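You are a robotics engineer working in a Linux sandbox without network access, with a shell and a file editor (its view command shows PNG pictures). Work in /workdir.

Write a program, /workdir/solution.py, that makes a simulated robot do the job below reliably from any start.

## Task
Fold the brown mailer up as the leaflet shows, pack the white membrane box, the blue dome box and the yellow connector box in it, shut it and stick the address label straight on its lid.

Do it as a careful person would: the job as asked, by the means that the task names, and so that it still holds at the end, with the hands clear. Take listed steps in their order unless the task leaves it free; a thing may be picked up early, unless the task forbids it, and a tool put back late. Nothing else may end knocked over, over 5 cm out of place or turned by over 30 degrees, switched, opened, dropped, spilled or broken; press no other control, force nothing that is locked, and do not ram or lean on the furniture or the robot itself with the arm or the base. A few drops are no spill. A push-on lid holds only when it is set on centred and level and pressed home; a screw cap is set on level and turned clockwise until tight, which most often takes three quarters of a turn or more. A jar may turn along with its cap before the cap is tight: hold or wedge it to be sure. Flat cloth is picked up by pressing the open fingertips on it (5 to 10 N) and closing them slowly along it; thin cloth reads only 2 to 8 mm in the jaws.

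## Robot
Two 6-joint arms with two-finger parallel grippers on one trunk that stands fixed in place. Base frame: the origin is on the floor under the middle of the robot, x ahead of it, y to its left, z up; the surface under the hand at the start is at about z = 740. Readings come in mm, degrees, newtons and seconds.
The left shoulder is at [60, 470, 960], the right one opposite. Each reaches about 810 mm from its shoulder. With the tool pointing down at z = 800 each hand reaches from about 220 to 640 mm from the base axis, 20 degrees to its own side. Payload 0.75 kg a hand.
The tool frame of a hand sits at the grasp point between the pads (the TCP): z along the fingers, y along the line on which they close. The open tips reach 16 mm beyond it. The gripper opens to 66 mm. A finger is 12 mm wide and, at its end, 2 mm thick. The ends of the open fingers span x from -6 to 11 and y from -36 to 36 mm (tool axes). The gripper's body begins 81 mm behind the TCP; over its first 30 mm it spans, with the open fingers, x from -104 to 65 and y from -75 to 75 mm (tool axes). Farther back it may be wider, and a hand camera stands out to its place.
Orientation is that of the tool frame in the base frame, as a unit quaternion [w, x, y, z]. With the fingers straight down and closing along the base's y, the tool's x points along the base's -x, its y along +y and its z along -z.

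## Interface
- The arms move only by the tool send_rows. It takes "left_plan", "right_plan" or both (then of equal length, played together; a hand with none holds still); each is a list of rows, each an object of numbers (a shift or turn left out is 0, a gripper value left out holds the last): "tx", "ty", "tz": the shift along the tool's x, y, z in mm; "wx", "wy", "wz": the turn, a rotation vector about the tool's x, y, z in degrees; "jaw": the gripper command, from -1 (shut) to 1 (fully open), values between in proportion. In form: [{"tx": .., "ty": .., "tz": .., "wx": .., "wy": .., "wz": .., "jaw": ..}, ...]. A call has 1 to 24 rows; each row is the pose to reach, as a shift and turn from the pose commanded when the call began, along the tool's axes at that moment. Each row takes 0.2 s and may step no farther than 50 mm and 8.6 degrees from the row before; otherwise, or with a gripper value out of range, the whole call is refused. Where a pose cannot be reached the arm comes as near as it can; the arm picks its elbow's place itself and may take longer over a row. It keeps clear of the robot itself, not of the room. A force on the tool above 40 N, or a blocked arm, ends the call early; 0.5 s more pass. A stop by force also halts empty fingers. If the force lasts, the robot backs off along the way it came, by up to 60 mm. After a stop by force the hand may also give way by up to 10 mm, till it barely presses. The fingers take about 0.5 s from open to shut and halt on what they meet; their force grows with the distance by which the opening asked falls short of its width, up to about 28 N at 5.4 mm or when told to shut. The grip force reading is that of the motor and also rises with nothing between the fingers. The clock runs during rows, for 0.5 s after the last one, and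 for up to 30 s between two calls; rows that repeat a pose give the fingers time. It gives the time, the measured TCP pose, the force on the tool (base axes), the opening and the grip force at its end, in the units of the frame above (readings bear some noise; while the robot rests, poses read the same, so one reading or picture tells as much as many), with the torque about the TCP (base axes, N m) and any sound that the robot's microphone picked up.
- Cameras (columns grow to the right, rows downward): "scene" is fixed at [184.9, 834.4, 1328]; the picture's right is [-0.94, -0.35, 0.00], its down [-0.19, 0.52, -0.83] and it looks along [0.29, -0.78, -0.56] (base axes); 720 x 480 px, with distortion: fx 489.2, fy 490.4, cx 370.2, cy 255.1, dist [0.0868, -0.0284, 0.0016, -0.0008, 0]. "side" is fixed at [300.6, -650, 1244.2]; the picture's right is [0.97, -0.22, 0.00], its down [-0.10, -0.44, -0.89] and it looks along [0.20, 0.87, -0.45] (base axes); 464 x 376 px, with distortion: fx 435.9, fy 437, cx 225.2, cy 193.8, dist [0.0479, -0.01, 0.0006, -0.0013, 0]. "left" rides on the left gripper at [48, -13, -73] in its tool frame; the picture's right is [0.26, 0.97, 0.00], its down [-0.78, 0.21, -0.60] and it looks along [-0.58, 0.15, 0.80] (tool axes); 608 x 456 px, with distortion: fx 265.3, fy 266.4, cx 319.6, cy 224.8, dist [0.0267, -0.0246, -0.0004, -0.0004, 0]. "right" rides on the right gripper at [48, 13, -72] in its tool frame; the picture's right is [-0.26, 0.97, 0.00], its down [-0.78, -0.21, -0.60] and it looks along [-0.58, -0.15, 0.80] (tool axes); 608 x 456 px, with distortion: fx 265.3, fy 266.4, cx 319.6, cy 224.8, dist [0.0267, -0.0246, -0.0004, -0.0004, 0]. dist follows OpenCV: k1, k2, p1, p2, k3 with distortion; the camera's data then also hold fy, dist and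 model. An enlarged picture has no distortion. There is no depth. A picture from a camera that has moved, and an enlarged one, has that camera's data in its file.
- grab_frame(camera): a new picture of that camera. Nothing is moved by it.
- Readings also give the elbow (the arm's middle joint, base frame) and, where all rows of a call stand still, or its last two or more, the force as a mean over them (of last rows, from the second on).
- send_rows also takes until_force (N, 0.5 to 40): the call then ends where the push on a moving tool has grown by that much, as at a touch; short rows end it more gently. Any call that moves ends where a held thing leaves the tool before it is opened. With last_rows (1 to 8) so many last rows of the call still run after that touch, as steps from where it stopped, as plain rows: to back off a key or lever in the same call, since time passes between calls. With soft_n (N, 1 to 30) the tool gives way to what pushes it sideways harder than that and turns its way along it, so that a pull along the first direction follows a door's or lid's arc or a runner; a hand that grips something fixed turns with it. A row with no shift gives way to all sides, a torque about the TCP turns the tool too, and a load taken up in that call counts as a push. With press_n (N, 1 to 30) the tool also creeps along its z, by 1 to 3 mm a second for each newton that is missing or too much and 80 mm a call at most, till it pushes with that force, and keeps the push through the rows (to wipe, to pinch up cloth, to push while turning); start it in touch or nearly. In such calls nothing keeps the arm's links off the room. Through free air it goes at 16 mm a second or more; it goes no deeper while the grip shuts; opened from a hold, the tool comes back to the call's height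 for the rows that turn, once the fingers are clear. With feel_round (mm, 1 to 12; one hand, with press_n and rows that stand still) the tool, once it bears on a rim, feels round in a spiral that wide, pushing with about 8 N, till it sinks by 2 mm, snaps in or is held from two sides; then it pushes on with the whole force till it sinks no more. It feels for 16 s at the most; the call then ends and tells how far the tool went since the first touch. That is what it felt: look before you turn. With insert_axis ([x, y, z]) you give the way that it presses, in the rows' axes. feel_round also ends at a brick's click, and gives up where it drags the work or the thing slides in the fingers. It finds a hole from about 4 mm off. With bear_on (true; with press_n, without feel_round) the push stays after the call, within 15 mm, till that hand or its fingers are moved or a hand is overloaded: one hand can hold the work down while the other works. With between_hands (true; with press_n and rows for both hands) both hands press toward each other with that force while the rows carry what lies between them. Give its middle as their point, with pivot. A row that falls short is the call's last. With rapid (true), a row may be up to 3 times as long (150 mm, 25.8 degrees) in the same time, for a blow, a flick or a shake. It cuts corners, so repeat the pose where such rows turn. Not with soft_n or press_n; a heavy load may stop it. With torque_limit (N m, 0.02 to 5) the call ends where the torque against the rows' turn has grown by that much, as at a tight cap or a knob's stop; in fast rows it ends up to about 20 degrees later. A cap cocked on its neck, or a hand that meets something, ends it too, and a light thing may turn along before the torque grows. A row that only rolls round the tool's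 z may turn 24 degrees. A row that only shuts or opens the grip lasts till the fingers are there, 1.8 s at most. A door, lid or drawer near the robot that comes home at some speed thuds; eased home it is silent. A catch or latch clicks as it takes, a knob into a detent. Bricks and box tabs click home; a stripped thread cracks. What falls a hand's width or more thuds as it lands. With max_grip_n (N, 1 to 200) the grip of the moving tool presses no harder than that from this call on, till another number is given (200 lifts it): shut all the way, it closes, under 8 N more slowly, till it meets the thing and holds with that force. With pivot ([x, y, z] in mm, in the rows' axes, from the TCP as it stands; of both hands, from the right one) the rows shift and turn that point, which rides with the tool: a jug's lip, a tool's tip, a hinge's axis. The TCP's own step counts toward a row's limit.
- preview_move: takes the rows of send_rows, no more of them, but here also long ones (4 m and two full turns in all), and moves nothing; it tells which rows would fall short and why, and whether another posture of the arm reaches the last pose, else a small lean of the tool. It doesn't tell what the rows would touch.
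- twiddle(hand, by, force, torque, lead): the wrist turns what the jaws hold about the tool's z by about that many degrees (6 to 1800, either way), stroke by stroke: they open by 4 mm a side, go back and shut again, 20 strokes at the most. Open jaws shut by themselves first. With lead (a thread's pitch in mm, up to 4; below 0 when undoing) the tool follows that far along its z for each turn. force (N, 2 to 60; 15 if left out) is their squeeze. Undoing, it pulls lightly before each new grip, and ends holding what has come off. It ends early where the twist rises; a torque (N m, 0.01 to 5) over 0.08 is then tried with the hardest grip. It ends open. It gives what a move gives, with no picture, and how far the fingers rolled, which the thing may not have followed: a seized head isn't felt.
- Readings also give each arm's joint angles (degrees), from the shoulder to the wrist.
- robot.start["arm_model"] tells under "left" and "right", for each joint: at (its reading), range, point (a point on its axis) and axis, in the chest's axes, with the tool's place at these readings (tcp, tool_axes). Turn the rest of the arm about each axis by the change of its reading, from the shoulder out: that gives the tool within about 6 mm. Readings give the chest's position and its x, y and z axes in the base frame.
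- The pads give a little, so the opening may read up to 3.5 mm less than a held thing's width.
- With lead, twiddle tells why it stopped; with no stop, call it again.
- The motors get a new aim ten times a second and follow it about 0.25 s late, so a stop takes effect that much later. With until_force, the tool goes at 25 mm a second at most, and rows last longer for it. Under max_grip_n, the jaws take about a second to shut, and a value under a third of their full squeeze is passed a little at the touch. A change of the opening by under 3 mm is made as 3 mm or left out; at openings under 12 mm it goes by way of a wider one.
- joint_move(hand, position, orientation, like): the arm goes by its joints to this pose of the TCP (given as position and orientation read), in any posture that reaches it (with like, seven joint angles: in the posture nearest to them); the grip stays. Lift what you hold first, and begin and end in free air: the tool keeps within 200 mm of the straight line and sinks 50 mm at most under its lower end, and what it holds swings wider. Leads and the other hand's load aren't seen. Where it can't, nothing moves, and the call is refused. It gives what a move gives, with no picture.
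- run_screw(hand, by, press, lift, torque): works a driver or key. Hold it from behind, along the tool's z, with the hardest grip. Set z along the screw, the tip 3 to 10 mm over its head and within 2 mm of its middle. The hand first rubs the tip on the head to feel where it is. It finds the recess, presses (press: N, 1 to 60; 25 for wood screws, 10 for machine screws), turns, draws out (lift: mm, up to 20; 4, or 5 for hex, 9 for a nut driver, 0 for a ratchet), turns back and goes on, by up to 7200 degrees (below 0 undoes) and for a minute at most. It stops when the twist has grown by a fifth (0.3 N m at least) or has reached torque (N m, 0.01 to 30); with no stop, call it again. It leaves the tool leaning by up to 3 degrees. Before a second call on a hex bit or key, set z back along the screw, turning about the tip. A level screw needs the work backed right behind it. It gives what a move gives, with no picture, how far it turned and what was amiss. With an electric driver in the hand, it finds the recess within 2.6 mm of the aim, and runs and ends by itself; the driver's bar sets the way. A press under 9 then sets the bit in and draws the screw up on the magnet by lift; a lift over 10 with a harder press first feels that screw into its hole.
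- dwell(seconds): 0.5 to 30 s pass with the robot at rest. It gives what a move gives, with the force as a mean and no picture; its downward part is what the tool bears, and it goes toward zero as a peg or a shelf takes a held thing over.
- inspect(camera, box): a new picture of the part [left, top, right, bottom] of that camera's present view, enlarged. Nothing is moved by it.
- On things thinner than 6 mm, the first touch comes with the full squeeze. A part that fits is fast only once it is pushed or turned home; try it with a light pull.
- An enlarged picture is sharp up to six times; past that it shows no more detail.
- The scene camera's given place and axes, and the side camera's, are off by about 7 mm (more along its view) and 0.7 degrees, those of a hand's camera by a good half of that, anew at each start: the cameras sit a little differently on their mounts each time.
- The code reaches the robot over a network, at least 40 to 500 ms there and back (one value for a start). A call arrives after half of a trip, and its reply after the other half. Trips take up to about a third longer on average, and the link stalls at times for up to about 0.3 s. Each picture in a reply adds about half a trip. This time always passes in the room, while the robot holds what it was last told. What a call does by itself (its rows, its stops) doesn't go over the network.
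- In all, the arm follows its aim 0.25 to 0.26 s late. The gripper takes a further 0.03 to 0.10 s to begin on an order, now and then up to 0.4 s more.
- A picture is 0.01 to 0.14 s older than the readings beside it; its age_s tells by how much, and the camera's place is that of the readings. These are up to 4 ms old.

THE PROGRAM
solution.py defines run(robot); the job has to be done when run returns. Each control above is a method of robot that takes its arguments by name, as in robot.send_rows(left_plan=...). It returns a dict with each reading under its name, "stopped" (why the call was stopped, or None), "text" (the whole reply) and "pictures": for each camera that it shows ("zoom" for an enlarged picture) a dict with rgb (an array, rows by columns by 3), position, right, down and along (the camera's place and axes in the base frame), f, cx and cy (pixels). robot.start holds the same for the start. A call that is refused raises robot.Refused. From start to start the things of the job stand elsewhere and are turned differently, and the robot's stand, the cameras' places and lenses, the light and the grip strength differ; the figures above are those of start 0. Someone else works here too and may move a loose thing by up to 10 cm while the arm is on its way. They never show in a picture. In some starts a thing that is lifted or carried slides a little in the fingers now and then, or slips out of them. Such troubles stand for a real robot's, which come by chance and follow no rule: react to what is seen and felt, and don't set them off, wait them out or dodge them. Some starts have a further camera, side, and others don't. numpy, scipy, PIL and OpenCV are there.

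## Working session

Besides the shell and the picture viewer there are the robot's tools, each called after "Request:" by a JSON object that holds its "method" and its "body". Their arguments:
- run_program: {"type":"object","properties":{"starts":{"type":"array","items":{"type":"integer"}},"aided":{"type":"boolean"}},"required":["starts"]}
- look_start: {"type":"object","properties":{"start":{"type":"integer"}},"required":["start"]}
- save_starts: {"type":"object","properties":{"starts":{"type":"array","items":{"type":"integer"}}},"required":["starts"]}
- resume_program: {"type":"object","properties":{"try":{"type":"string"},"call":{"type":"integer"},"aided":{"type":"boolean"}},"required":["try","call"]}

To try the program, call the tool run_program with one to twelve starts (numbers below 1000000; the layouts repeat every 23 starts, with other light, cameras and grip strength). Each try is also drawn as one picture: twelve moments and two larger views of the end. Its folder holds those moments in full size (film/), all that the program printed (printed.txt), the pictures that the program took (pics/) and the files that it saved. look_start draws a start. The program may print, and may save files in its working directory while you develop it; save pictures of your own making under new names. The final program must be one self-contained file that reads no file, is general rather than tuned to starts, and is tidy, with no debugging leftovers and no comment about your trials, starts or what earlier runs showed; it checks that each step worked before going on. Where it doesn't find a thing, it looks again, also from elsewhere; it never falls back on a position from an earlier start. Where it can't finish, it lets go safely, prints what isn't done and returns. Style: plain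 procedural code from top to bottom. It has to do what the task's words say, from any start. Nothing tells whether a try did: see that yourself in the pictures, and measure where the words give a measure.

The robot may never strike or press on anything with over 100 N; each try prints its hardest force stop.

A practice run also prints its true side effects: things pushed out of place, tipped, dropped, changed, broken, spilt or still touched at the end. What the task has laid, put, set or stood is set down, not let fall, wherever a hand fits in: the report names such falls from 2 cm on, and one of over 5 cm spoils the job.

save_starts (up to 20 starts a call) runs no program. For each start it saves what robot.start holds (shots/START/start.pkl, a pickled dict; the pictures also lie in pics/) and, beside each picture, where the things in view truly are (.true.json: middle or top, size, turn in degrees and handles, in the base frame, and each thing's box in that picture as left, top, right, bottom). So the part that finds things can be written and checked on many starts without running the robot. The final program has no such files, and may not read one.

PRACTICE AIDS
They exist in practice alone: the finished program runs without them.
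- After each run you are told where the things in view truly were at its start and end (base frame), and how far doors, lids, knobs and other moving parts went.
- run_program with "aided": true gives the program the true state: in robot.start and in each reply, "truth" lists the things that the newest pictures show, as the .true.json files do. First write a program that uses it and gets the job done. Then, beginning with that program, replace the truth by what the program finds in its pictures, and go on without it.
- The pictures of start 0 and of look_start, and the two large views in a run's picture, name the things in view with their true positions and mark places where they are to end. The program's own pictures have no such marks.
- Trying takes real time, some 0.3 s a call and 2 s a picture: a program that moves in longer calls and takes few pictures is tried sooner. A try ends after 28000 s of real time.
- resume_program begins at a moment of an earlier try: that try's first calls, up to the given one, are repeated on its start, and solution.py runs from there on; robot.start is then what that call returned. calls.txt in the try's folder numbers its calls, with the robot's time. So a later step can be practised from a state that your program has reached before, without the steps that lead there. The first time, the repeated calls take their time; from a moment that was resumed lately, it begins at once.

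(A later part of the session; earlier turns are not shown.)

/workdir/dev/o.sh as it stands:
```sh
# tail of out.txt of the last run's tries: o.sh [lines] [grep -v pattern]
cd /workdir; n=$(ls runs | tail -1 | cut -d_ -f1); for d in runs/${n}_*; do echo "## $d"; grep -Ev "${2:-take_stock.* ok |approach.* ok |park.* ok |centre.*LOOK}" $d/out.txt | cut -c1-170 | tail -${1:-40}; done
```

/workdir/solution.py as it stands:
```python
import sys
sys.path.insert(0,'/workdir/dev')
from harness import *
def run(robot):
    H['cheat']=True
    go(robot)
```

Request:
{"method": "run_program", "body": {"starts": [12,8,5], "aided": true}}

```text
start 12: the program ran to its end; ended at 98 s after 93 calls; force stops 0; side effects: none; picture: runs/101_start12/film.png
truly, at the start (base frame, mm): brown mailer middle [395.0, 18.0, 741.0], turned -88.0 degrees; white membrane box middle [310.0, 208.0, 748.0], turned -102.0 degrees; brown mailer inside top [399.0, 18.0, 743.0], turned -88.0 degrees; blue dome box middle [494.0, 276.0, 748.0], turned -14.0 degrees; yellow connector box middle [623.0, 177.0, 748.0], turned -95.0 degrees; address label middle [299.0, -358.0, 815.0], turned -80.0 degrees; brown mailer right front ear middle [328.0, -95.0, 741.0], turned to -0.0 degrees (shut 90.0, open 0.0); brown mailer right outer wall middle [400.0, -100.0, 741.0], turned to -0.0 degrees (shut 90.0, open 0.0); brown mailer right wall top middle [401.0, -128.0, 741.0], turned to 0.0 degrees (shut 90.0, open 0.0); brown mailer right inner wall middle [402.0, -155.0, 741.0], turned to 0.0 degrees (shut 90.0, open 0.0); brown mailer front wall middle [322.0, 15.0, 741.0], turned to 0.0 degrees (shut 90.0, open 0.0); brown mailer right back ear middle [471.0, -90.0,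 741.0], turned to 0.0 degrees (shut 90.0, open 0.0); brown mailer back wall middle [468.0, 21.0, 741.0], turned to -0.0 degrees (shut 90.0, open 0.0); brown mailer left inner wall middle [388.0, 191.0, 741.0], turned to 0.0 degrees (shut 90.0, open 0.0); brown mailer left wall top middle [389.0, 164.0, 741.0], turned to 0.0 degrees (shut 90.0, open 0.0); brown mailer right lid wing middle [544.0, -76.0, 741.0], turned to 0.0 degrees (shut 90.0, open 0.0)
truly, at the end (base frame, mm): brown mailer middle [395.0, 18.0, 742.0], turned -88.0 degrees; white membrane box middle [589.0, 399.0, 748.0], turned 0.0 degrees; brown mailer inside top [399.0, 18.0, 743.0], turned -88.0 degrees; blue dome box middle [592.0, 469.0, 748.0], turned 0.0 degrees; yellow connector box middle [491.0, 416.0, 748.0], turned 0.0 degrees; address label middle [299.0, -358.0, 815.0], turned -80.0 degrees; brown mailer left outer wall middle [390.0, 136.0, 742.0], turned to 0.0 degrees (shut 90.0, open 0.0); brown mailer left front ear middle [318.0, 126.0, 742.0], turned to -0.0 degrees (shut 90.0, open 0.0); brown mailer left wall top middle [388.0, 164.0, 742.0], turned to -0.0 degrees (shut 90.0, open 0.0); brown mailer front wall middle [322.0, 15.0, 742.0], turned to 0.0 degrees (shut 90.0, open 0.0); brown mailer left back ear middle [461.0, 132.0, 742.0], turned to -0.0 degrees (shut 90.0, open 0.0); brown mailer back wall middle [468.0, 21.0, 742.0], turned to -0.0 degrees (shut 90.0, open 0.0); brown mailer left inner wall middle [387.0, 191.0, 742.0], turned to -0.0 degrees (shut 90.0, open 0.0); brown mailer left lid wing middle [535.0, 124.0, 742.0], turned to -0.0 degrees (shut 90.0, open 0.0); brown mailer lid middle [539.0, 24.0, 742.0], turned to 0.0 degrees (shut 90.0, open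 0.0); brown mailer right outer wall middle [400.0, -100.0, 742.0], turned to 0.0 degrees (shut 90.0, open 0.0)
truly, parts that move: brown mailer right front ear turns from 90 (shut) to 0 (open) degrees: -0 at the start, -0 to -0 on the way, -0 at the end; brown mailer right outer wall turns from 90 (shut) to 0 (open) degrees: -0 at the start, -0 to -0 on the way, 0 at the end; brown mailer right wall top turns from 90 (shut) to 0 (open) degrees: 0 at the start, 0 to 0 on the way, 0 at the end; brown mailer right inner wall turns from 90 (shut) to 0 (open) degrees: 0 at the start, 0 to 0 on the way, 0 at the end; brown mailer front wall turns from 90 (shut) to 0 (open) degrees: 0 at the start, 0 to 0 on the way, 0 at the end; brown mailer right back ear turns from 90 (shut) to 0 (open) degrees: 0 at the start, 0 to 0 on the way, 0 at the end; brown mailer back wall turns from 90 (shut) to 0 (open) degrees: -0 at the start, -0 to -0 on the way, -0 at the end; brown mailer left inner wall turns from 90 (shut) to 0 (open) degrees: 0 at the start, 0 to 0 on the way, -0 at the end

start 8: the program ran to its end; ended at 92 s after 83 calls; force stops 0; side effects: none; picture: runs/101_start8/film.png
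truly, at the start (base frame, mm): brown mailer middle [360.0, 105.0, 741.0], turned -113.0 degrees; white membrane box middle [523.0, 272.0, 748.0], turned 93.0 degrees; brown mailer inside top [364.0, 103.0, 743.0], turned -113.0 degrees; blue dome box middle [382.0, 392.0, 748.0], turned 98.0 degrees; yellow connector box middle [231.0, 252.0, 748.0], turned -128.0 degrees; address label middle [423.0, -205.0, 815.0], turned -67.0 degrees; brown mailer right wall top middle [304.0, -30.0, 741.0], turned to 0.0 degrees (shut 90.0, open 0.0); brown mailer right inner wall middle [294.0, -55.0, 741.0], turned to 0.0 degrees (shut 90.0, open 0.0); brown mailer right outer wall middle [315.0, -4.0, 741.0], turned to -0.0 degrees (shut 90.0, open 0.0); brown mailer right front ear middle [252.0, 30.0, 741.0], turned to -0.0 degrees (shut 90.0, open 0.0); brown mailer right back ear middle [384.0, -25.0, 741.0], turned to 0.0 degrees (shut 90.0, open 0.0); brown mailer front wall middle [293.0, 133.0, 741.0], turned to 0.0 degrees (shut 90.0, open 0.0); brown mailer right lid wing middle [456.0, -43.0, 741.0], turned to 0.0 degrees (shut 90.0, open 0.0); brown mailer back wall middle [428.0, 76.0, 741.0], turned to -0.0 degrees (shut 90.0, open 0.0); brown mailer left front ear middle [337.0, 234.0, 741.0], turned to -0.0 degrees (shut 90.0, open 0.0); label feeder middle [480.0, -181.0, 777.0], turned -67.0 degrees
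truly, at the end (base frame, mm): brown mailer middle [360.0, 105.0, 741.0], turned -113.0 degrees; white membrane box middle [481.0, 445.0, 748.0], turned -180.0 degrees; brown mailer inside top [364.0, 103.0, 743.0], turned -113.0 degrees; blue dome box middle [584.0, 462.0, 748.0], turned -180.0 degrees; yellow connector box middle [584.0, 406.0, 748.0], turned 0.0 degrees; address label middle [423.0, -205.0, 815.0], turned -67.0 degrees; brown mailer front wall middle [293.0, 133.0, 741.0], turned to 0.0 degrees (shut 90.0, open 0.0); brown mailer left outer wall middle [406.0, 213.0, 741.0], turned to -0.0 degrees (shut 90.0, open 0.0); brown mailer left front ear middle [337.0, 234.0, 741.0], turned to -0.0 degrees (shut 90.0, open 0.0); brown mailer back wall middle [428.0, 76.0, 741.0], turned to -0.0 degrees (shut 90.0, open 0.0); brown mailer left wall top middle [417.0, 239.0, 741.0], turned to 0.0 degrees (shut 90.0, open 0.0); brown mailer left back ear middle [469.0, 179.0, 741.0], turned to 0.0 degrees (shut 90.0, open 0.0); brown mailer left inner wall middle [427.0, 264.0, 741.0], turned to 0.0 degrees (shut 90.0, open 0.0); brown mailer right front ear middle [252.0, 30.0, 741.0], turned to -0.0 degrees (shut 90.0, open 0.0); brown mailer right outer wall middle [315.0, -4.0, 741.0], turned to -0.0 degrees (shut 90.0, open 0.0); brown mailer lid middle [494.0, 49.0, 741.0], turned to -0.0 degrees (shut 90.0, open 0.0)
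truly, parts that move: brown mailer right wall top turns from 90 (shut) to 0 (open) degrees: 0 at the start, 0 to 0 on the way, 0 at the end; brown mailer right inner wall turns from 90 (shut) to 0 (open) degrees: 0 at the start, 0 to 0 on the way, 0 at the end; brown mailer right outer wall turns from 90 (shut) to 0 (open) degrees: -0 at the start, -0 to -0 on the way, -0 at the end; brown mailer right front ear turns from 90 (shut) to 0 (open) degrees: -0 at the start, -0 to -0 on the way, -0 at the end; brown mailer right back ear turns from 90 (shut) to 0 (open) degrees: 0 at the start, 0 to 0 on the way, 0 at the end; brown mailer front wall turns from 90 (shut) to 0 (open) degrees: 0 at the start, 0 to 0 on the way, 0 at the end; brown mailer right lid wing turns from 90 (shut) to 0 (open) degrees: 0 at the start, 0 to 0 on the way, 0 at the end; brown mailer back wall turns from 90 (shut) to 0 (open) degrees: -0 at the start, -0 to -0 on the way, -0 at the end

start 5: the program ran to its end; ended at 99 s after 75 calls; force stops 0; side effects: none; picture: runs/101_start5/film.png
truly, at the start (base frame, mm): brown mailer middle [359.0, 18.0, 741.0], turned -29.0 degrees; white membrane box middle [436.0, 323.0, 748.0], turned -113.0 degrees; brown mailer inside top [360.0, 22.0, 743.0], turned -29.0 degrees; blue dome box middle [332.0, 265.0, 748.0], turned -175.0 degrees; yellow connector box middle [590.0, 255.0, 748.0], turned -39.0 degrees; address label middle [427.0, -260.0, 815.0], turned -81.0 degrees; brown mailer front wall middle [323.0, -45.0, 741.0], turned to 0.0 degrees (shut 90.0, open 0.0); brown mailer left front ear middle [227.0, 9.0, 741.0], turned to -0.0 degrees (shut 90.0, open 0.0); brown mailer left outer wall middle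 [255.0, 76.0, 741.0], turned to -0.0 degrees (shut 90.0, open 0.0); brown mailer left lid wing middle [342.0, 193.0, 741.0], turned to 0.0 degrees (shut 90.0, open 0.0); brown mailer left wall top middle [231.0, 89.0, 741.0], turned to -0.0 degrees (shut 90.0, open 0.0); brown mailer right front ear middle [421.0, -98.0, 741.0], turned to -0.0 degrees (shut 90.0, open 0.0); brown mailer left inner wall middle [207.0, 102.0, 741.0], turned to 0.0 degrees (shut 90.0, open 0.0); brown mailer back wall middle [394.0, 82.0, 741.0], turned to -0.0 degrees (shut 90.0, open 0.0); brown mailer tuck flap middle [462.0, 204.0, 741.0], turned to -0.0 degrees (shut 90.0, open 0.0); brown mailer lid middle [429.0, 145.0, 741.0], turned to -0.0 degrees (shut 90.0, open 0.0)
truly, at the end (base frame, mm): brown mailer middle [359.0, 18.0, 741.0], turned -29.0 degrees; white membrane box middle [589.0, 465.0, 748.0], turned 0.0 degrees; brown mailer inside top [360.0, 22.0, 743.0], turned -29.0 degrees; blue dome box middle [597.0, 394.0, 748.0], turned -180.0 degrees; yellow connector box middle [492.0, 420.0, 748.0], turned 0.0 degrees; address label middle [427.0, -260.0, 815.0], turned -81.0 degrees; brown mailer left back ear middle [297.0, 135.0, 741.0], turned to 0.0 degrees (shut 90.0, open 0.0); brown mailer back wall middle [394.0, 82.0, 741.0], turned to -0.0 degrees (shut 90.0, open 0.0); brown mailer left lid wing middle [342.0, 193.0, 741.0], turned to 0.0 degrees (shut 90.0, open 0.0); brown mailer left outer wall middle [255.0, 76.0, 741.0], turned to -0.0 degrees (shut 90.0, open 0.0); brown mailer lid middle [429.0, 145.0, 741.0], turned to -0.0 degrees (shut 90.0, open 0.0); brown mailer left wall top middle [231.0, 89.0, 741.0], turned to -0.0 degrees (shut 90.0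, open 0.0); brown mailer left inner wall middle [207.0, 102.0, 741.0], turned to 0.0 degrees (shut 90.0, open 0.0); brown mailer left front ear middle [227.0, 9.0, 741.0], turned to -0.0 degrees (shut 90.0, open 0.0); brown mailer front wall middle [323.0, -45.0, 741.0], turned to 0.0 degrees (shut 90.0, open 0.0); brown mailer tuck flap middle [462.0, 204.0, 741.0], turned to -0.0 degrees (shut 90.0, open 0.0)
truly, parts that move: brown mailer front wall turns from 90 (shut) to 0 (open) degrees: 0 at the start, 0 to 0 on the way, 0 at the end; brown mailer left front ear turns from 90 (shut) to 0 (open) degrees: -0 at the start, -0 to -0 on the way, -0 at the end; brown mailer left outer wall turns from 90 (shut) to 0 (open) degrees: -0 at the start, -0 to -0 on the way, -0 at the end; brown mailer left lid wing turns from 90 (shut) to 0 (open) degrees: 0 at the start, 0 to 0 on the way, 0 at the end; brown mailer left wall top turns from 90 (shut) to 0 (open) degrees: -0 at the start, -0 to -0 on the way, -0 at the end; brown mailer right front ear turns from 90 (shut) to 0 (open) degrees: -0 at the start, -0 to -0 on the way, -0 at the end; brown mailer left inner wall turns from 90 (shut) to 0 (open) degrees: 0 at the start, 0 to 0 on the way, 0 at the end; brown mailer back wall turns from 90 (shut) to 0 (open) degrees: -0 at the start, -0 to -0 on the way, -0 at the end
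```

```bash
bash /workdir/dev/o.sh 60
```

```text
## runs/101_start12
== find the things #0 0s cpu 0
== make room #44 38s cpu 4
== lay the blank ready #90 95s cpu 6
FAIL KeyError('bias') lay_ready:978 centre:967 look:695 track_:120
end #93 98s cpu 6
## runs/101_start5
== find the things #0 0s cpu 0
== make room #44 50s cpu 4
== lay the blank ready #72 95s cpu 5
FAIL KeyError('bias') lay_ready:978 centre:967 look:695 track_:120
end #75 98s cpu 5
## runs/101_start8
== find the things #0 0s cpu 0
== make room #44 41s cpu 4
== lay the blank ready #80 89s cpu 5
FAIL KeyError('bias') lay_ready:978 centre:967 look:695 track_:120
end #83 92s cpu 6
```

```bash
cd /workdir; ls; ls runs | tail -12; cat dev/harness.py
```

```text
__pycache__
dev
main.py
pics
runs
shots
solution.py
src
start0
tmp
095_start12
096_start12
097_start12
098_start12
099_start12
100_start12
100_start17
100_start5
100_start8
101_start12
101_start5
101_start8
"development wrapper round main.py: logs against the truth, keeps views and states"
import sys,pickle,copy,traceback,time,os
sys.path[:0]=['/workdir','/workdir/dev']
import main
from main import *
np.set_printoptions(suppress=True,precision=1,linewidth=220,floatmode='fixed')
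cv2.setNumThreads(1)
H=dict(n=0,truth={},seen={},level=1,t=0)
def log(*a): print(*a,file=H.get('out'),flush=True)
def f0(v,f='%.0f'): return ','.join(f%x for x in v)
def snapshot(): return copy.deepcopy({k:(v if k!='reply' else {a:b for a,b in v.items() if a!='pictures'}) for k,v in S.items() if k not in('robot','views')})
def where():
    skip=('play','step','move','swing','run','snap','<listcomp>','<lambda>','wait','<module>')
    return '>'.join(f'{f.name}:{f.lineno}' for f in [f for f in traceback.extract_stack() if f.filename.endswith('main.py') and f.name not in skip][-2:])
NAMES={'brown mailer':MAILER,'white membrane box':WHITE,'blue dome box':BLUE,'yellow connector box':YELLOW,'address label':LABEL}
def panel(n):
    n=n[len('brown mailer '):]
    for a,b in (('wall top','top'),(' wall',''),('lid wing','wing'),(' flap','')): n=n.replace(a,b)
    return n
def digest(truth):
    D={'angles':{}}
    for t in truth or []:
        if t['name'] in NAMES: D[NAMES[t['name']]]=(*t['centre'],t['yaw'],t['tilt'])
        elif t['name'].startswith('brown mailer') and 'now' in t: D['angles'][panel(t['name'])]=t['now']
    return D
def short(n): return ''.join(w[0] for w in n.split()) if ' ' in n else n
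class Proxy:
    def __init__(s,robot): s.robot=robot; s.start=robot.start; s.Refused=robot.Refused
    def __getattr__(s,name):
        def call(**k):
            r=getattr(s.robot,name)(**k); H['n']+=1; H['t']=r.get('t',H['t']); D=digest(r.get('truth')); H['truth']=D
            if name in('grab_frame','inspect'):
                shot={a:b for a,b in list(r['pictures'].values())[0].items() if a!='rgb'}
                pickle.dump(dict(n=H['n'],hand=k['camera'],shot=shot,reply={a:b for a,b in r.items() if a!='pictures'},S=snapshot(),truth=D,where=where()),H['views']); H['views'].flush()
                cv2.imwrite('v%03d.png'%H['n'],np.uint8(list(r['pictures'].values())[0]['rgb'])[:,:,::-1],[cv2.IMWRITE_PNG_COMPRESSION,1])
                return r
            extra=[f'{a}: {str(v)[:100]}' for a,v in r.items() if not a.startswith(('left_','right_','chest','left joints','right joints','stops so')) and a not in('t','text','pictures','truth','arm_model') and v]
            new={a:v for a,v in D['angles'].items() if abs(v-H['seen'].get(a,0))>1.5}; H['seen'].update(new)
            hs=[h for h in HANDS if h+'_plan' in k or k.get('hand')==h]; I=inv(S.get(MAILER,np.eye(4))); o=[]
            for h in hs:
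                T=forward(h,np.delete(r[h+'_joint angles'],2)+S['offset'][h]); F=r[h+'_contact_force']
                o.append(f"{h[0]}{f0((I@T)[:3,3])} e{f0((I@T-I@S['goal'][h])[:3,3])} w{r[h+'_gripper_width']:.0f}/{r[h+'_grip_force']:.0f}"+(' F'+f0(F) if norm(F)>7 else ''))
            m=D.get(MAILER); ms=f0(m) if m and m!=H.get('m') else ''; H['m']=m or H.get('m')
            print('#%d %.0f'%(H['n'],H['t']),where(),*o,ms,*sorted('%s=%.0f'%(short(a),v) for a,v in new.items()),*extra,file=H['full'],flush=True)
            if extra: log('#%d'%H['n'],where(),*o,*extra)
            return r
        return call
class Both:
    def __init__(s,*f): s.f=f
    def write(s,x): [f.write(x) for f in s.f]
    def flush(s): [f.flush() for f in s.f]
def errors(name,T):
    t=H['truth'].get(name)
    if not t: return '?'
    T=inv(S.get('bias',np.eye(4)))@T
    return f0([*(T[:2,3]-t[:2]),wrap(heading(T[:,0])-t[3],360 if name==MAILER else 180)],'%.1f')
def go(robot,first=0,last=None,resume=None,then=None):
    H['full']=open('full.txt','w'); H['out']=Both(open('out.txt','w'),H['full']); H['views']=open('views.pkl','wb'); keep=open('states.pkl','wb')
    begin(Proxy(robot))
    if resume:
        import glob; A=[]
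        for d in glob.glob(f'/workdir/runs/{resume}_*'): A+=load(d+'/states.pkl')
        a=min(A,key=lambda a:abs(a['t']-robot.start['t'])); S.update(a['S']); H['n']=a['n']; S['reply']=robot.start
        first=[s[0] for s in main.STEPS].index(a['next']); log('resumed',a['next'],a['t'],robot.start['t'])
    try:
        for i,(what,do,*args) in list(enumerate(main.STEPS))[first:]:
            pickle.dump(dict(t=H['t'] or robot.start['t'],n=H['n'],next=what,S=snapshot()),keep); keep.flush()
            log('==',what,'#%d %.0fs cpu %.0f'%(H['n'],H['t'],time.process_time()))
            if what==last: break
            do(*args)
        if then: then()
    except Exception as e:
        log('FAIL',repr(e)[:300],*[f'{f.name}:{f.lineno}' for f in traceback.extract_tb(e.__traceback__) if f.filename.endswith(('main.py','harness.py','solution.py'))][1:])
    pickle.dump(dict(t=H['t'],n=H['n'],next=None,S=snapshot()),open('end.pkl','wb'))
    log('end #%d %.0fs cpu %.0f'%(H['n'],H['t'],time.process_time()))
def load(fn):
    f=open(fn,'rb'); A=[]
    while f.peek(1): A.append(pickle.load(f))
    return A
class Replay:
    def __init__(s,d,rec): s.d,s.rec=d,rec
    def grab_frame(s,camera):
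        return {**s.rec['reply'],'pictures':{camera:{**s.rec['shot'],'rgb':cv2.imread('%s/v%03d.png'%(s.d,s.rec['n']))[:,:,::-1]}}}
def view_of(d,rec,**over):
    S.clear(); S.update(copy.deepcopy(rec['S'])); S.update(over); S['robot']=Replay(d,rec); H['truth']=rec['truth']; return snap(rec['hand'])
def draw(view,pairs=()):
    im=np.clip(np.exp(view['log'])-10,0,255)[:,:,::-1].astype(np.uint8).copy(); im[view['hidden']>0,0]=np.minimum(im[view['hidden']>0,0].astype(int)+70,255)
    for v in pairs:
        for e in v[2]: cv2.circle(im,tuple(np.int32(e*16).tolist()),20,(0,0,255),-1,cv2.LINE_AA,4)
    return im
def wire(im,view,name,T,angles={},colour=(0,255,0)):
    m=SHAPES[name]
    for n,F in frames(angles,name).items():
        P=apply(inv(eye(view))@T@F,[(x,y,m['thickness']) for x,y in m['panels'][n][3]])
        if P[:,2].min()>10: cv2.polylines(im,[np.int32(pixels(view,P)*16)],True,colour,1,cv2.LINE_AA,4)
    return im
def sheet(ims,cols=3,w=456,fn='/workdir/tmp/a.png'):
    ims=[cv2.resize(i,(w,w*i.shape[0]//i.shape[1]),interpolation=cv2.INTER_AREA) for i in ims]; ims+=[ims[0]*0]*(-len(ims)%cols)
    cv2.imwrite(fn,np.vstack([np.hstack(ims[i:i+cols]) for i in range(0,len(ims),cols)]))
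_track,_fit,_locate,_snap,_search=main.track,main.fit,main.locate,main.snap,main.search
def fit_(*a,**k):
    f=_fit(*a,**k); H.setdefault('fits',[]).append(f); return f
def snap_(h):
    v=_snap(h); v['truth']=H['truth']; v['n']=H['n']; return v
def search_(*a,**k):
    r=_search(*a,**k); H['score']=r[1]; return r
def t_count():
    S['nb']=S.get('nb',0)+1; return True
def merged(views):
    D={}; A={}
    for v in views: D.update(v['truth']); A.update(v['truth'].get('angles',{}))
    H['truth']={**D,'angles':A}; return H['truth']
def track_(views,guesses,*a,**k):
    H['fits']=[]; D=merged(views); before=errors(MAILER,S[MAILER]); ok=_track(views,guesses,*a,**k); f=next((f for f in H['fits'] if f['angles'] is S['angles']),H['fits'][-1])
    if ok and MAILER in D and 'prise' in where() and t_count(): t=D[MAILER]; S['bias']=mix(S.get('bias',np.eye(4)),S[MAILER]@inv(flat(t[0],t[1],t[3])),1/S['nb'])
    A=D['angles']; off={n:S['angles'].get(n,0)-v for n,v in A.items()}; names={n for g in guesses for n in g}
    log('#%d'%H['n'],where().split('>')[0],'LOOK' if ok else 'LOST','%.2f/%d'%(f['share'],f['hits']),'was',before,'is',errors(MAILER,S[MAILER]),
        *['%s=%s%s'%(short(n),'%.0f'%A[n] if n in A else '~%.0f'%S['angles'][n],'%+.0f'%off[n] if n in off else '') for n in sorted(names|{n for n in off if abs(off[n])>4})])
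    if H.get('cheat') and MAILER in D:
        t=D[MAILER]; T=S['bias']@flat(t[0],t[1],t[3])
        if span(T,S[MAILER],5,2.5)>1: S[MAILER]=T; log('   CHEAT pose')
        S['angles'].update({n:A[n] for n in off if abs(off[n])>10}); return True
    return ok
def locate_(name,views,*a,**k):
    H['fits']=[]; merged(views); ok=_locate(name,views,*a,**k); f=H['fits'][-1]
    log('#%d'%H['n'],where().split('>')[-1],name,'ok' if ok else 'LOST','%.2f %.2f/%d'%(H['score'],f['share'],f['hits']),f0([*f['pose'][:2,3],heading(f['pose'][:,0])]),errors(name,f['pose'])); return ok
main.track,main.fit,main.locate,main.snap,main.search=track_,fit_,locate_,snap_,search_; snap=snap_
```

```bash
cd /workdir; cat src/1_arm.py
```

```text
"""Fold the brown mailer, pack the three boxes in it, shut it and stick the label on.

Lengths are in mm, angles in degrees and forces in N. A pose is a 4 x 4 matrix; a hand's
pose is that of the point between its finger ends. The mailer's frame lies under the
middle of its base, with x to the right and y toward the lid.
"""
import itertools
import re

import cv2
import numpy as np
from scipy.spatial.transform import Rotation

LEFT, RIGHT = HANDS = ('left', 'right')
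OTHER = {LEFT: RIGHT, RIGHT: LEFT}
SIDE = {LEFT: -1, RIGHT: 1}
TABLE = 740
S = {}  # all that is known of the robot and the things


class Trouble(Exception):
    """A step did not work."""


# ---------------------------------------------------------------- geometry

inv, norm = np.linalg.inv, np.linalg.norm


def cos(a):
    return np.cos(np.radians(a))


def sin(a):
    return np.sin(np.radians(a))


def wrap(a, period=360):
    return (a + period / 2) % period - period / 2


def unit(v):
    return np.asarray(v, float) / norm(v)


def heading(v):
    return np.degrees(np.arctan2(v[1], v[0]))


def toward(a):
    return np.array([cos(a), sin(a), 0])


def rot(x=0, y=0, z=0):
    """The rotation with this rotation vector."""
    return cv2.Rodrigues(np.radians([float(x), y, z]))[0]


def turn_of(R):
    return Rotation.from_matrix(R[:3, :3]).as_rotvec(degrees=True)


def pose(p=(0, 0, 0), R=np.eye(3)):
    T = np.eye(4)
    T[:3, :3], T[:3, 3] = R, p
    return T


def flat(x, y, yaw, z=TABLE):
    return pose((x, y, z), rot(z=yaw))


def apply(T, p):
    return np.asarray(p, float) @ T[:3, :3].T + T[:3, 3]


def up(T, z):
    return pose((0, 0, z)) @ T


def back(T, d):
    return T @ pose((0, 0, -d))


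def mix(A, B, f):
    return pose(A[:3, 3] + f * (B - A)[:3, 3], A[:3, :3] @ rot(*f * turn_of(inv(A) @ B)))


def tool(h, p, body, jaw, aside=0):
    """A pose with the hand's body and its jaws along these directions, and p so far aside along the jaws.

    All is written for the right hand and is mirrored in x for the left one.
    """
    z = -unit(body)
    y = unit(jaw - z * (z @ jaw))
    T = pose(p - aside * y, np.c_[np.cross(y, z), y, z])
    return T if h == RIGHT else np.diag([-1, 1, 1, 1]) @ T @ np.diag([1, -1, 1, 1])


# ---------------------------------------------------------------- the arms

SHOULDER = {LEFT: np.array([60., 470, 960]), RIGHT: np.array([60., -470, 960])}
UPPER_ARM = np.array([59.55, 0, 300])
CRANK = heading(UPPER_ARM[::-2])
FOREARM, WRIST = 300, 199.8
TIP = pose((4, 0, 16.5))  # from the TCP
FRICTION = np.array([.12, .75, .52, .25, .3, .15])  # by which the joints trail
STIFFNESS = np.array([62, 231, 244, 89, 124, 20])  # N m per radian


def links(h, q):
    """The frames of the upper arm, the forearm and the TCP."""
    s = SIDE[h]
    upper = pose(SHOULDER[h], rot(z=s * q[0]) @ rot(y=q[1]))
    fore = upper @ pose(UPPER_ARM, rot(y=q[2] - 90))
    wrist = fore @ pose((FOREARM, 0, 0), rot(x=s * q[3]) @ rot(y=q[4]) @ rot(x=s * q[5]))
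    return upper, fore, wrist @ pose((WRIST, 0, 0), rot(y=90))


def forward(h, q):
    return links(h, q)[2] @ TIP


def reach(h, T):
    """From the shoulder to the wrist."""
    return apply(T @ inv(TIP), (0, 0, -WRIST)) - SHOULDER[h]


def inverse(h, T, near=np.zeros(6)):
    w, a, b = reach(h, T), norm(UPPER_ARM), FOREARM
    d = min(norm(w), a + b - 1e-6)
    at_shoulder = np.degrees(np.arccos((a * a + d * d - b * b) / (2 * a * d)))
    at_elbow = np.degrees(np.arccos((a * a + b * b - d * d) / (2 * a * b)))
    shoulder = heading((w[2], norm(w[:2]))) - at_shoulder - CRANK
    elbow = 180 - at_elbow + CRANK
    R = (rot(z=heading(w)) @ rot(y=shoulder + elbow - 90)).T @ T[:3, :3] @ rot(y=-90)
    q = np.r_[heading(w), shoulder, elbow, Rotation.from_matrix(R).as_euler('XYX', degrees=True)]
    q[[0, 3, 5]] *= SIDE[h]
    return near + wrap(q - near)


def give(h, q, force):
    """How far the joints yield to a force at the finger ends."""
    p = forward(h, q)[:3, 3]
    levers = np.array([forward(h, q + d)[:3, 3] - p for d in np.eye(6) * .01]) / np.radians(10)
    return np.degrees(levers @ force / STIFFNESS)


def sag(h, q):
    """How far the joints yield to the arm's own weight."""
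    upper, fore = sin(q[1] + CRANK), sin(q[1] + q[2])
    return np.r_[0, .75 * upper + .55 * fore, .6 * fore, give(h, q, (0, 0, -3))[3:5], 0]


def joints(h):
    w, x, y, z = S['reply'][h + '_orientation']
    T = pose(S['reply'][h + '_position'], Rotation.from_quat((x, y, z, w)).as_matrix())
    return inverse(h, T @ TIP, np.delete(S['reply'][h + '_joint angles'], 2))


def opening(h):
    return S['reply'][h + '_gripper_width']


def tip(h):
    """Where the hand truly is."""
    return forward(h, joints(h) + S['offset'][h])


def anchor(h):
    """Command the hand's goal outright, so that its commanded pose is known."""
    q = inverse(h, S['goal'][h], joints(h)) - S['offset'][h]
    C = forward(h, q - sag(h, q)) @ inv(TIP)
    x, y, z, w = Rotation.from_matrix(C[:3, :3]).as_quat().tolist()
    S['reply'] = S['robot'].joint_move(hand=h, position=C[:3, 3].tolist(), orientation=[w, x, y, z],
                                       like=np.insert(q, 2, 0).tolist())
    S['command'][h] = C
    S['adrift'].discard(h)


def span(A, B, shift, turn):
    return max(norm((B - A)[:3, 3]) / shift, norm(turn_of(inv(A) @ B)) / turn)


def commands(h, path, push, ramp):
    """TCP commands that take the soft arm along the path while its push grows to the given one."""
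    before, S['push'][h] = S['push'][h], push
    last, found = joints(h), []
    if norm(before) > 5:
        last = inverse(h, S['goal'][h], last) - S['offset'][h]
    for k, T in enumerate(path, 1):
        q = inverse(h, T, last) - S['offset'][h]
        S['way'][h] = np.clip(S['way'][h] * (norm(push) <= 5) + (q - last) / .12, -1, 1)
        force = before + (push - before) * min(k / ramp, 1)
        found.append(forward(h, q - sag(h, q) + FRICTION * S['way'][h] + give(h, q, force)) @ inv(TIP))
        last = q
    S['goal'][h] = path[-1]
    return found


def play(paths, jaws, pushes, **options):
    """Send each hand along its path, a pose a row; its opening and push go evenly to the given ones."""
    n = max(map(len, paths.values()))
    pushes = {h: np.array(pushes.get(h, S['push'][h]), float) for h in paths}
    total = n + any(norm(push) > 5 for push in pushes.values())
    plans = {h: commands(h, path + path[-1:] * (total - len(path)), pushes[h], n) for h, path in paths.items()}
    widths = {h: np.interp(np.arange(total) + 1, [0, n], [opening(h), jaws[h]]) for h in jaws}
    for first in range(0, total, 24):
        rows, rapid = {}, False
        for h, plan in plans.items():
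            start = inv(S['command'][h])
            rows[h + '_plan'] = []
            for k, C in enumerate(plan[first:first + 24], first):
                step = np.r_[(start @ C)[:3, 3], turn_of(start @ C)]
                row = dict(zip(('tx', 'ty', 'tz', 'wx', 'wy', 'wz'), step.tolist()))
                if h in jaws:
                    row['jaw'] = float(np.clip(widths[h][k] / 33 - 1, -1, 1))
                rows[h + '_plan'].append(row)
                rapid |= bool(span(S['command'][h], C, 49, 8.5) > 1)
                S['command'][h] = C
        reply = S['reply'] = S['robot'].send_rows(**rows, **options, rapid=rapid)
        S['clicks'] += 'click' in str(reply.get('heard'))
        why = reply['stopped'] or next((key for key in reply if 'out of reach' in key), None)
        if not why:
            continue
        for h in HANDS:
            S['command'][h] = forward(h, joints(h) - sag(h, joints(h))) @ inv(TIP)
            S['adrift'].add(h)
        if 'held thing' in why:  # card that folds between the jaws is taken for this too
            at = re.search(r'row (\d+)', why)
            done = first + (int(at.group(1)) - 1 if at else 23)
            rest = {h: paths[h][done:] or paths[h][-1:] if h in paths else [S['goal'][h]] for h in HANDS}
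            return play(rest, jaws, pushes)
        for h in HANDS:
            S['goal'][h], S['push'][h] = tip(h), np.zeros(3)
        raise Trouble(why)


def line(h, goals, speed=200, turn=60):
    """Poses, one a row, that lead through the goals at the given speeds."""
    goals = [S['goal'][h]] + goals
    times = np.cumsum([0] + [span(A, B, speed, turn) + 1e-6 for A, B in zip(goals, goals[1:])])
    n = int(np.ceil(times[-1] / .2))
    places = np.interp(np.arange(1, n + 1) / n * times[-1], times, np.arange(len(goals))) - 1e-9
    return [mix(goals[int(a)], goals[int(a) + 1], a % 1) for a in places]


def step(h, path, jaw=None, push=None, grip=None):
    """Play a path with one hand."""
    play({h: path}, {} if jaw is None else {h: jaw}, {} if push is None else {h: push},
         **({'max_grip_n': grip} if grip else {}))


def move(h, *goals, speed=200, turn=60, **how):
    step(h, line(h, list(goals), speed, turn), **how)


def swing(h, T, *then, **how):
    """Go through free air to a pose that may be turned far, the way round that the wrist allows."""
    if h in S['adrift']:
        anchor(h)
    A = S['goal'][h]
    a, b = inverse(h, A, joints(h)), inverse(h, T)
    way = [pose((A + f * (T - A))[:3, 3], forward(h, a + f * (b - a))[:3, :3]) for f in np.arange(1, 13) / 12]
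    move(h, *way, *then, speed=250, turn=100, **how)


def wait(seconds):
    S['reply'] = S['robot'].dwell(seconds=seconds)
```

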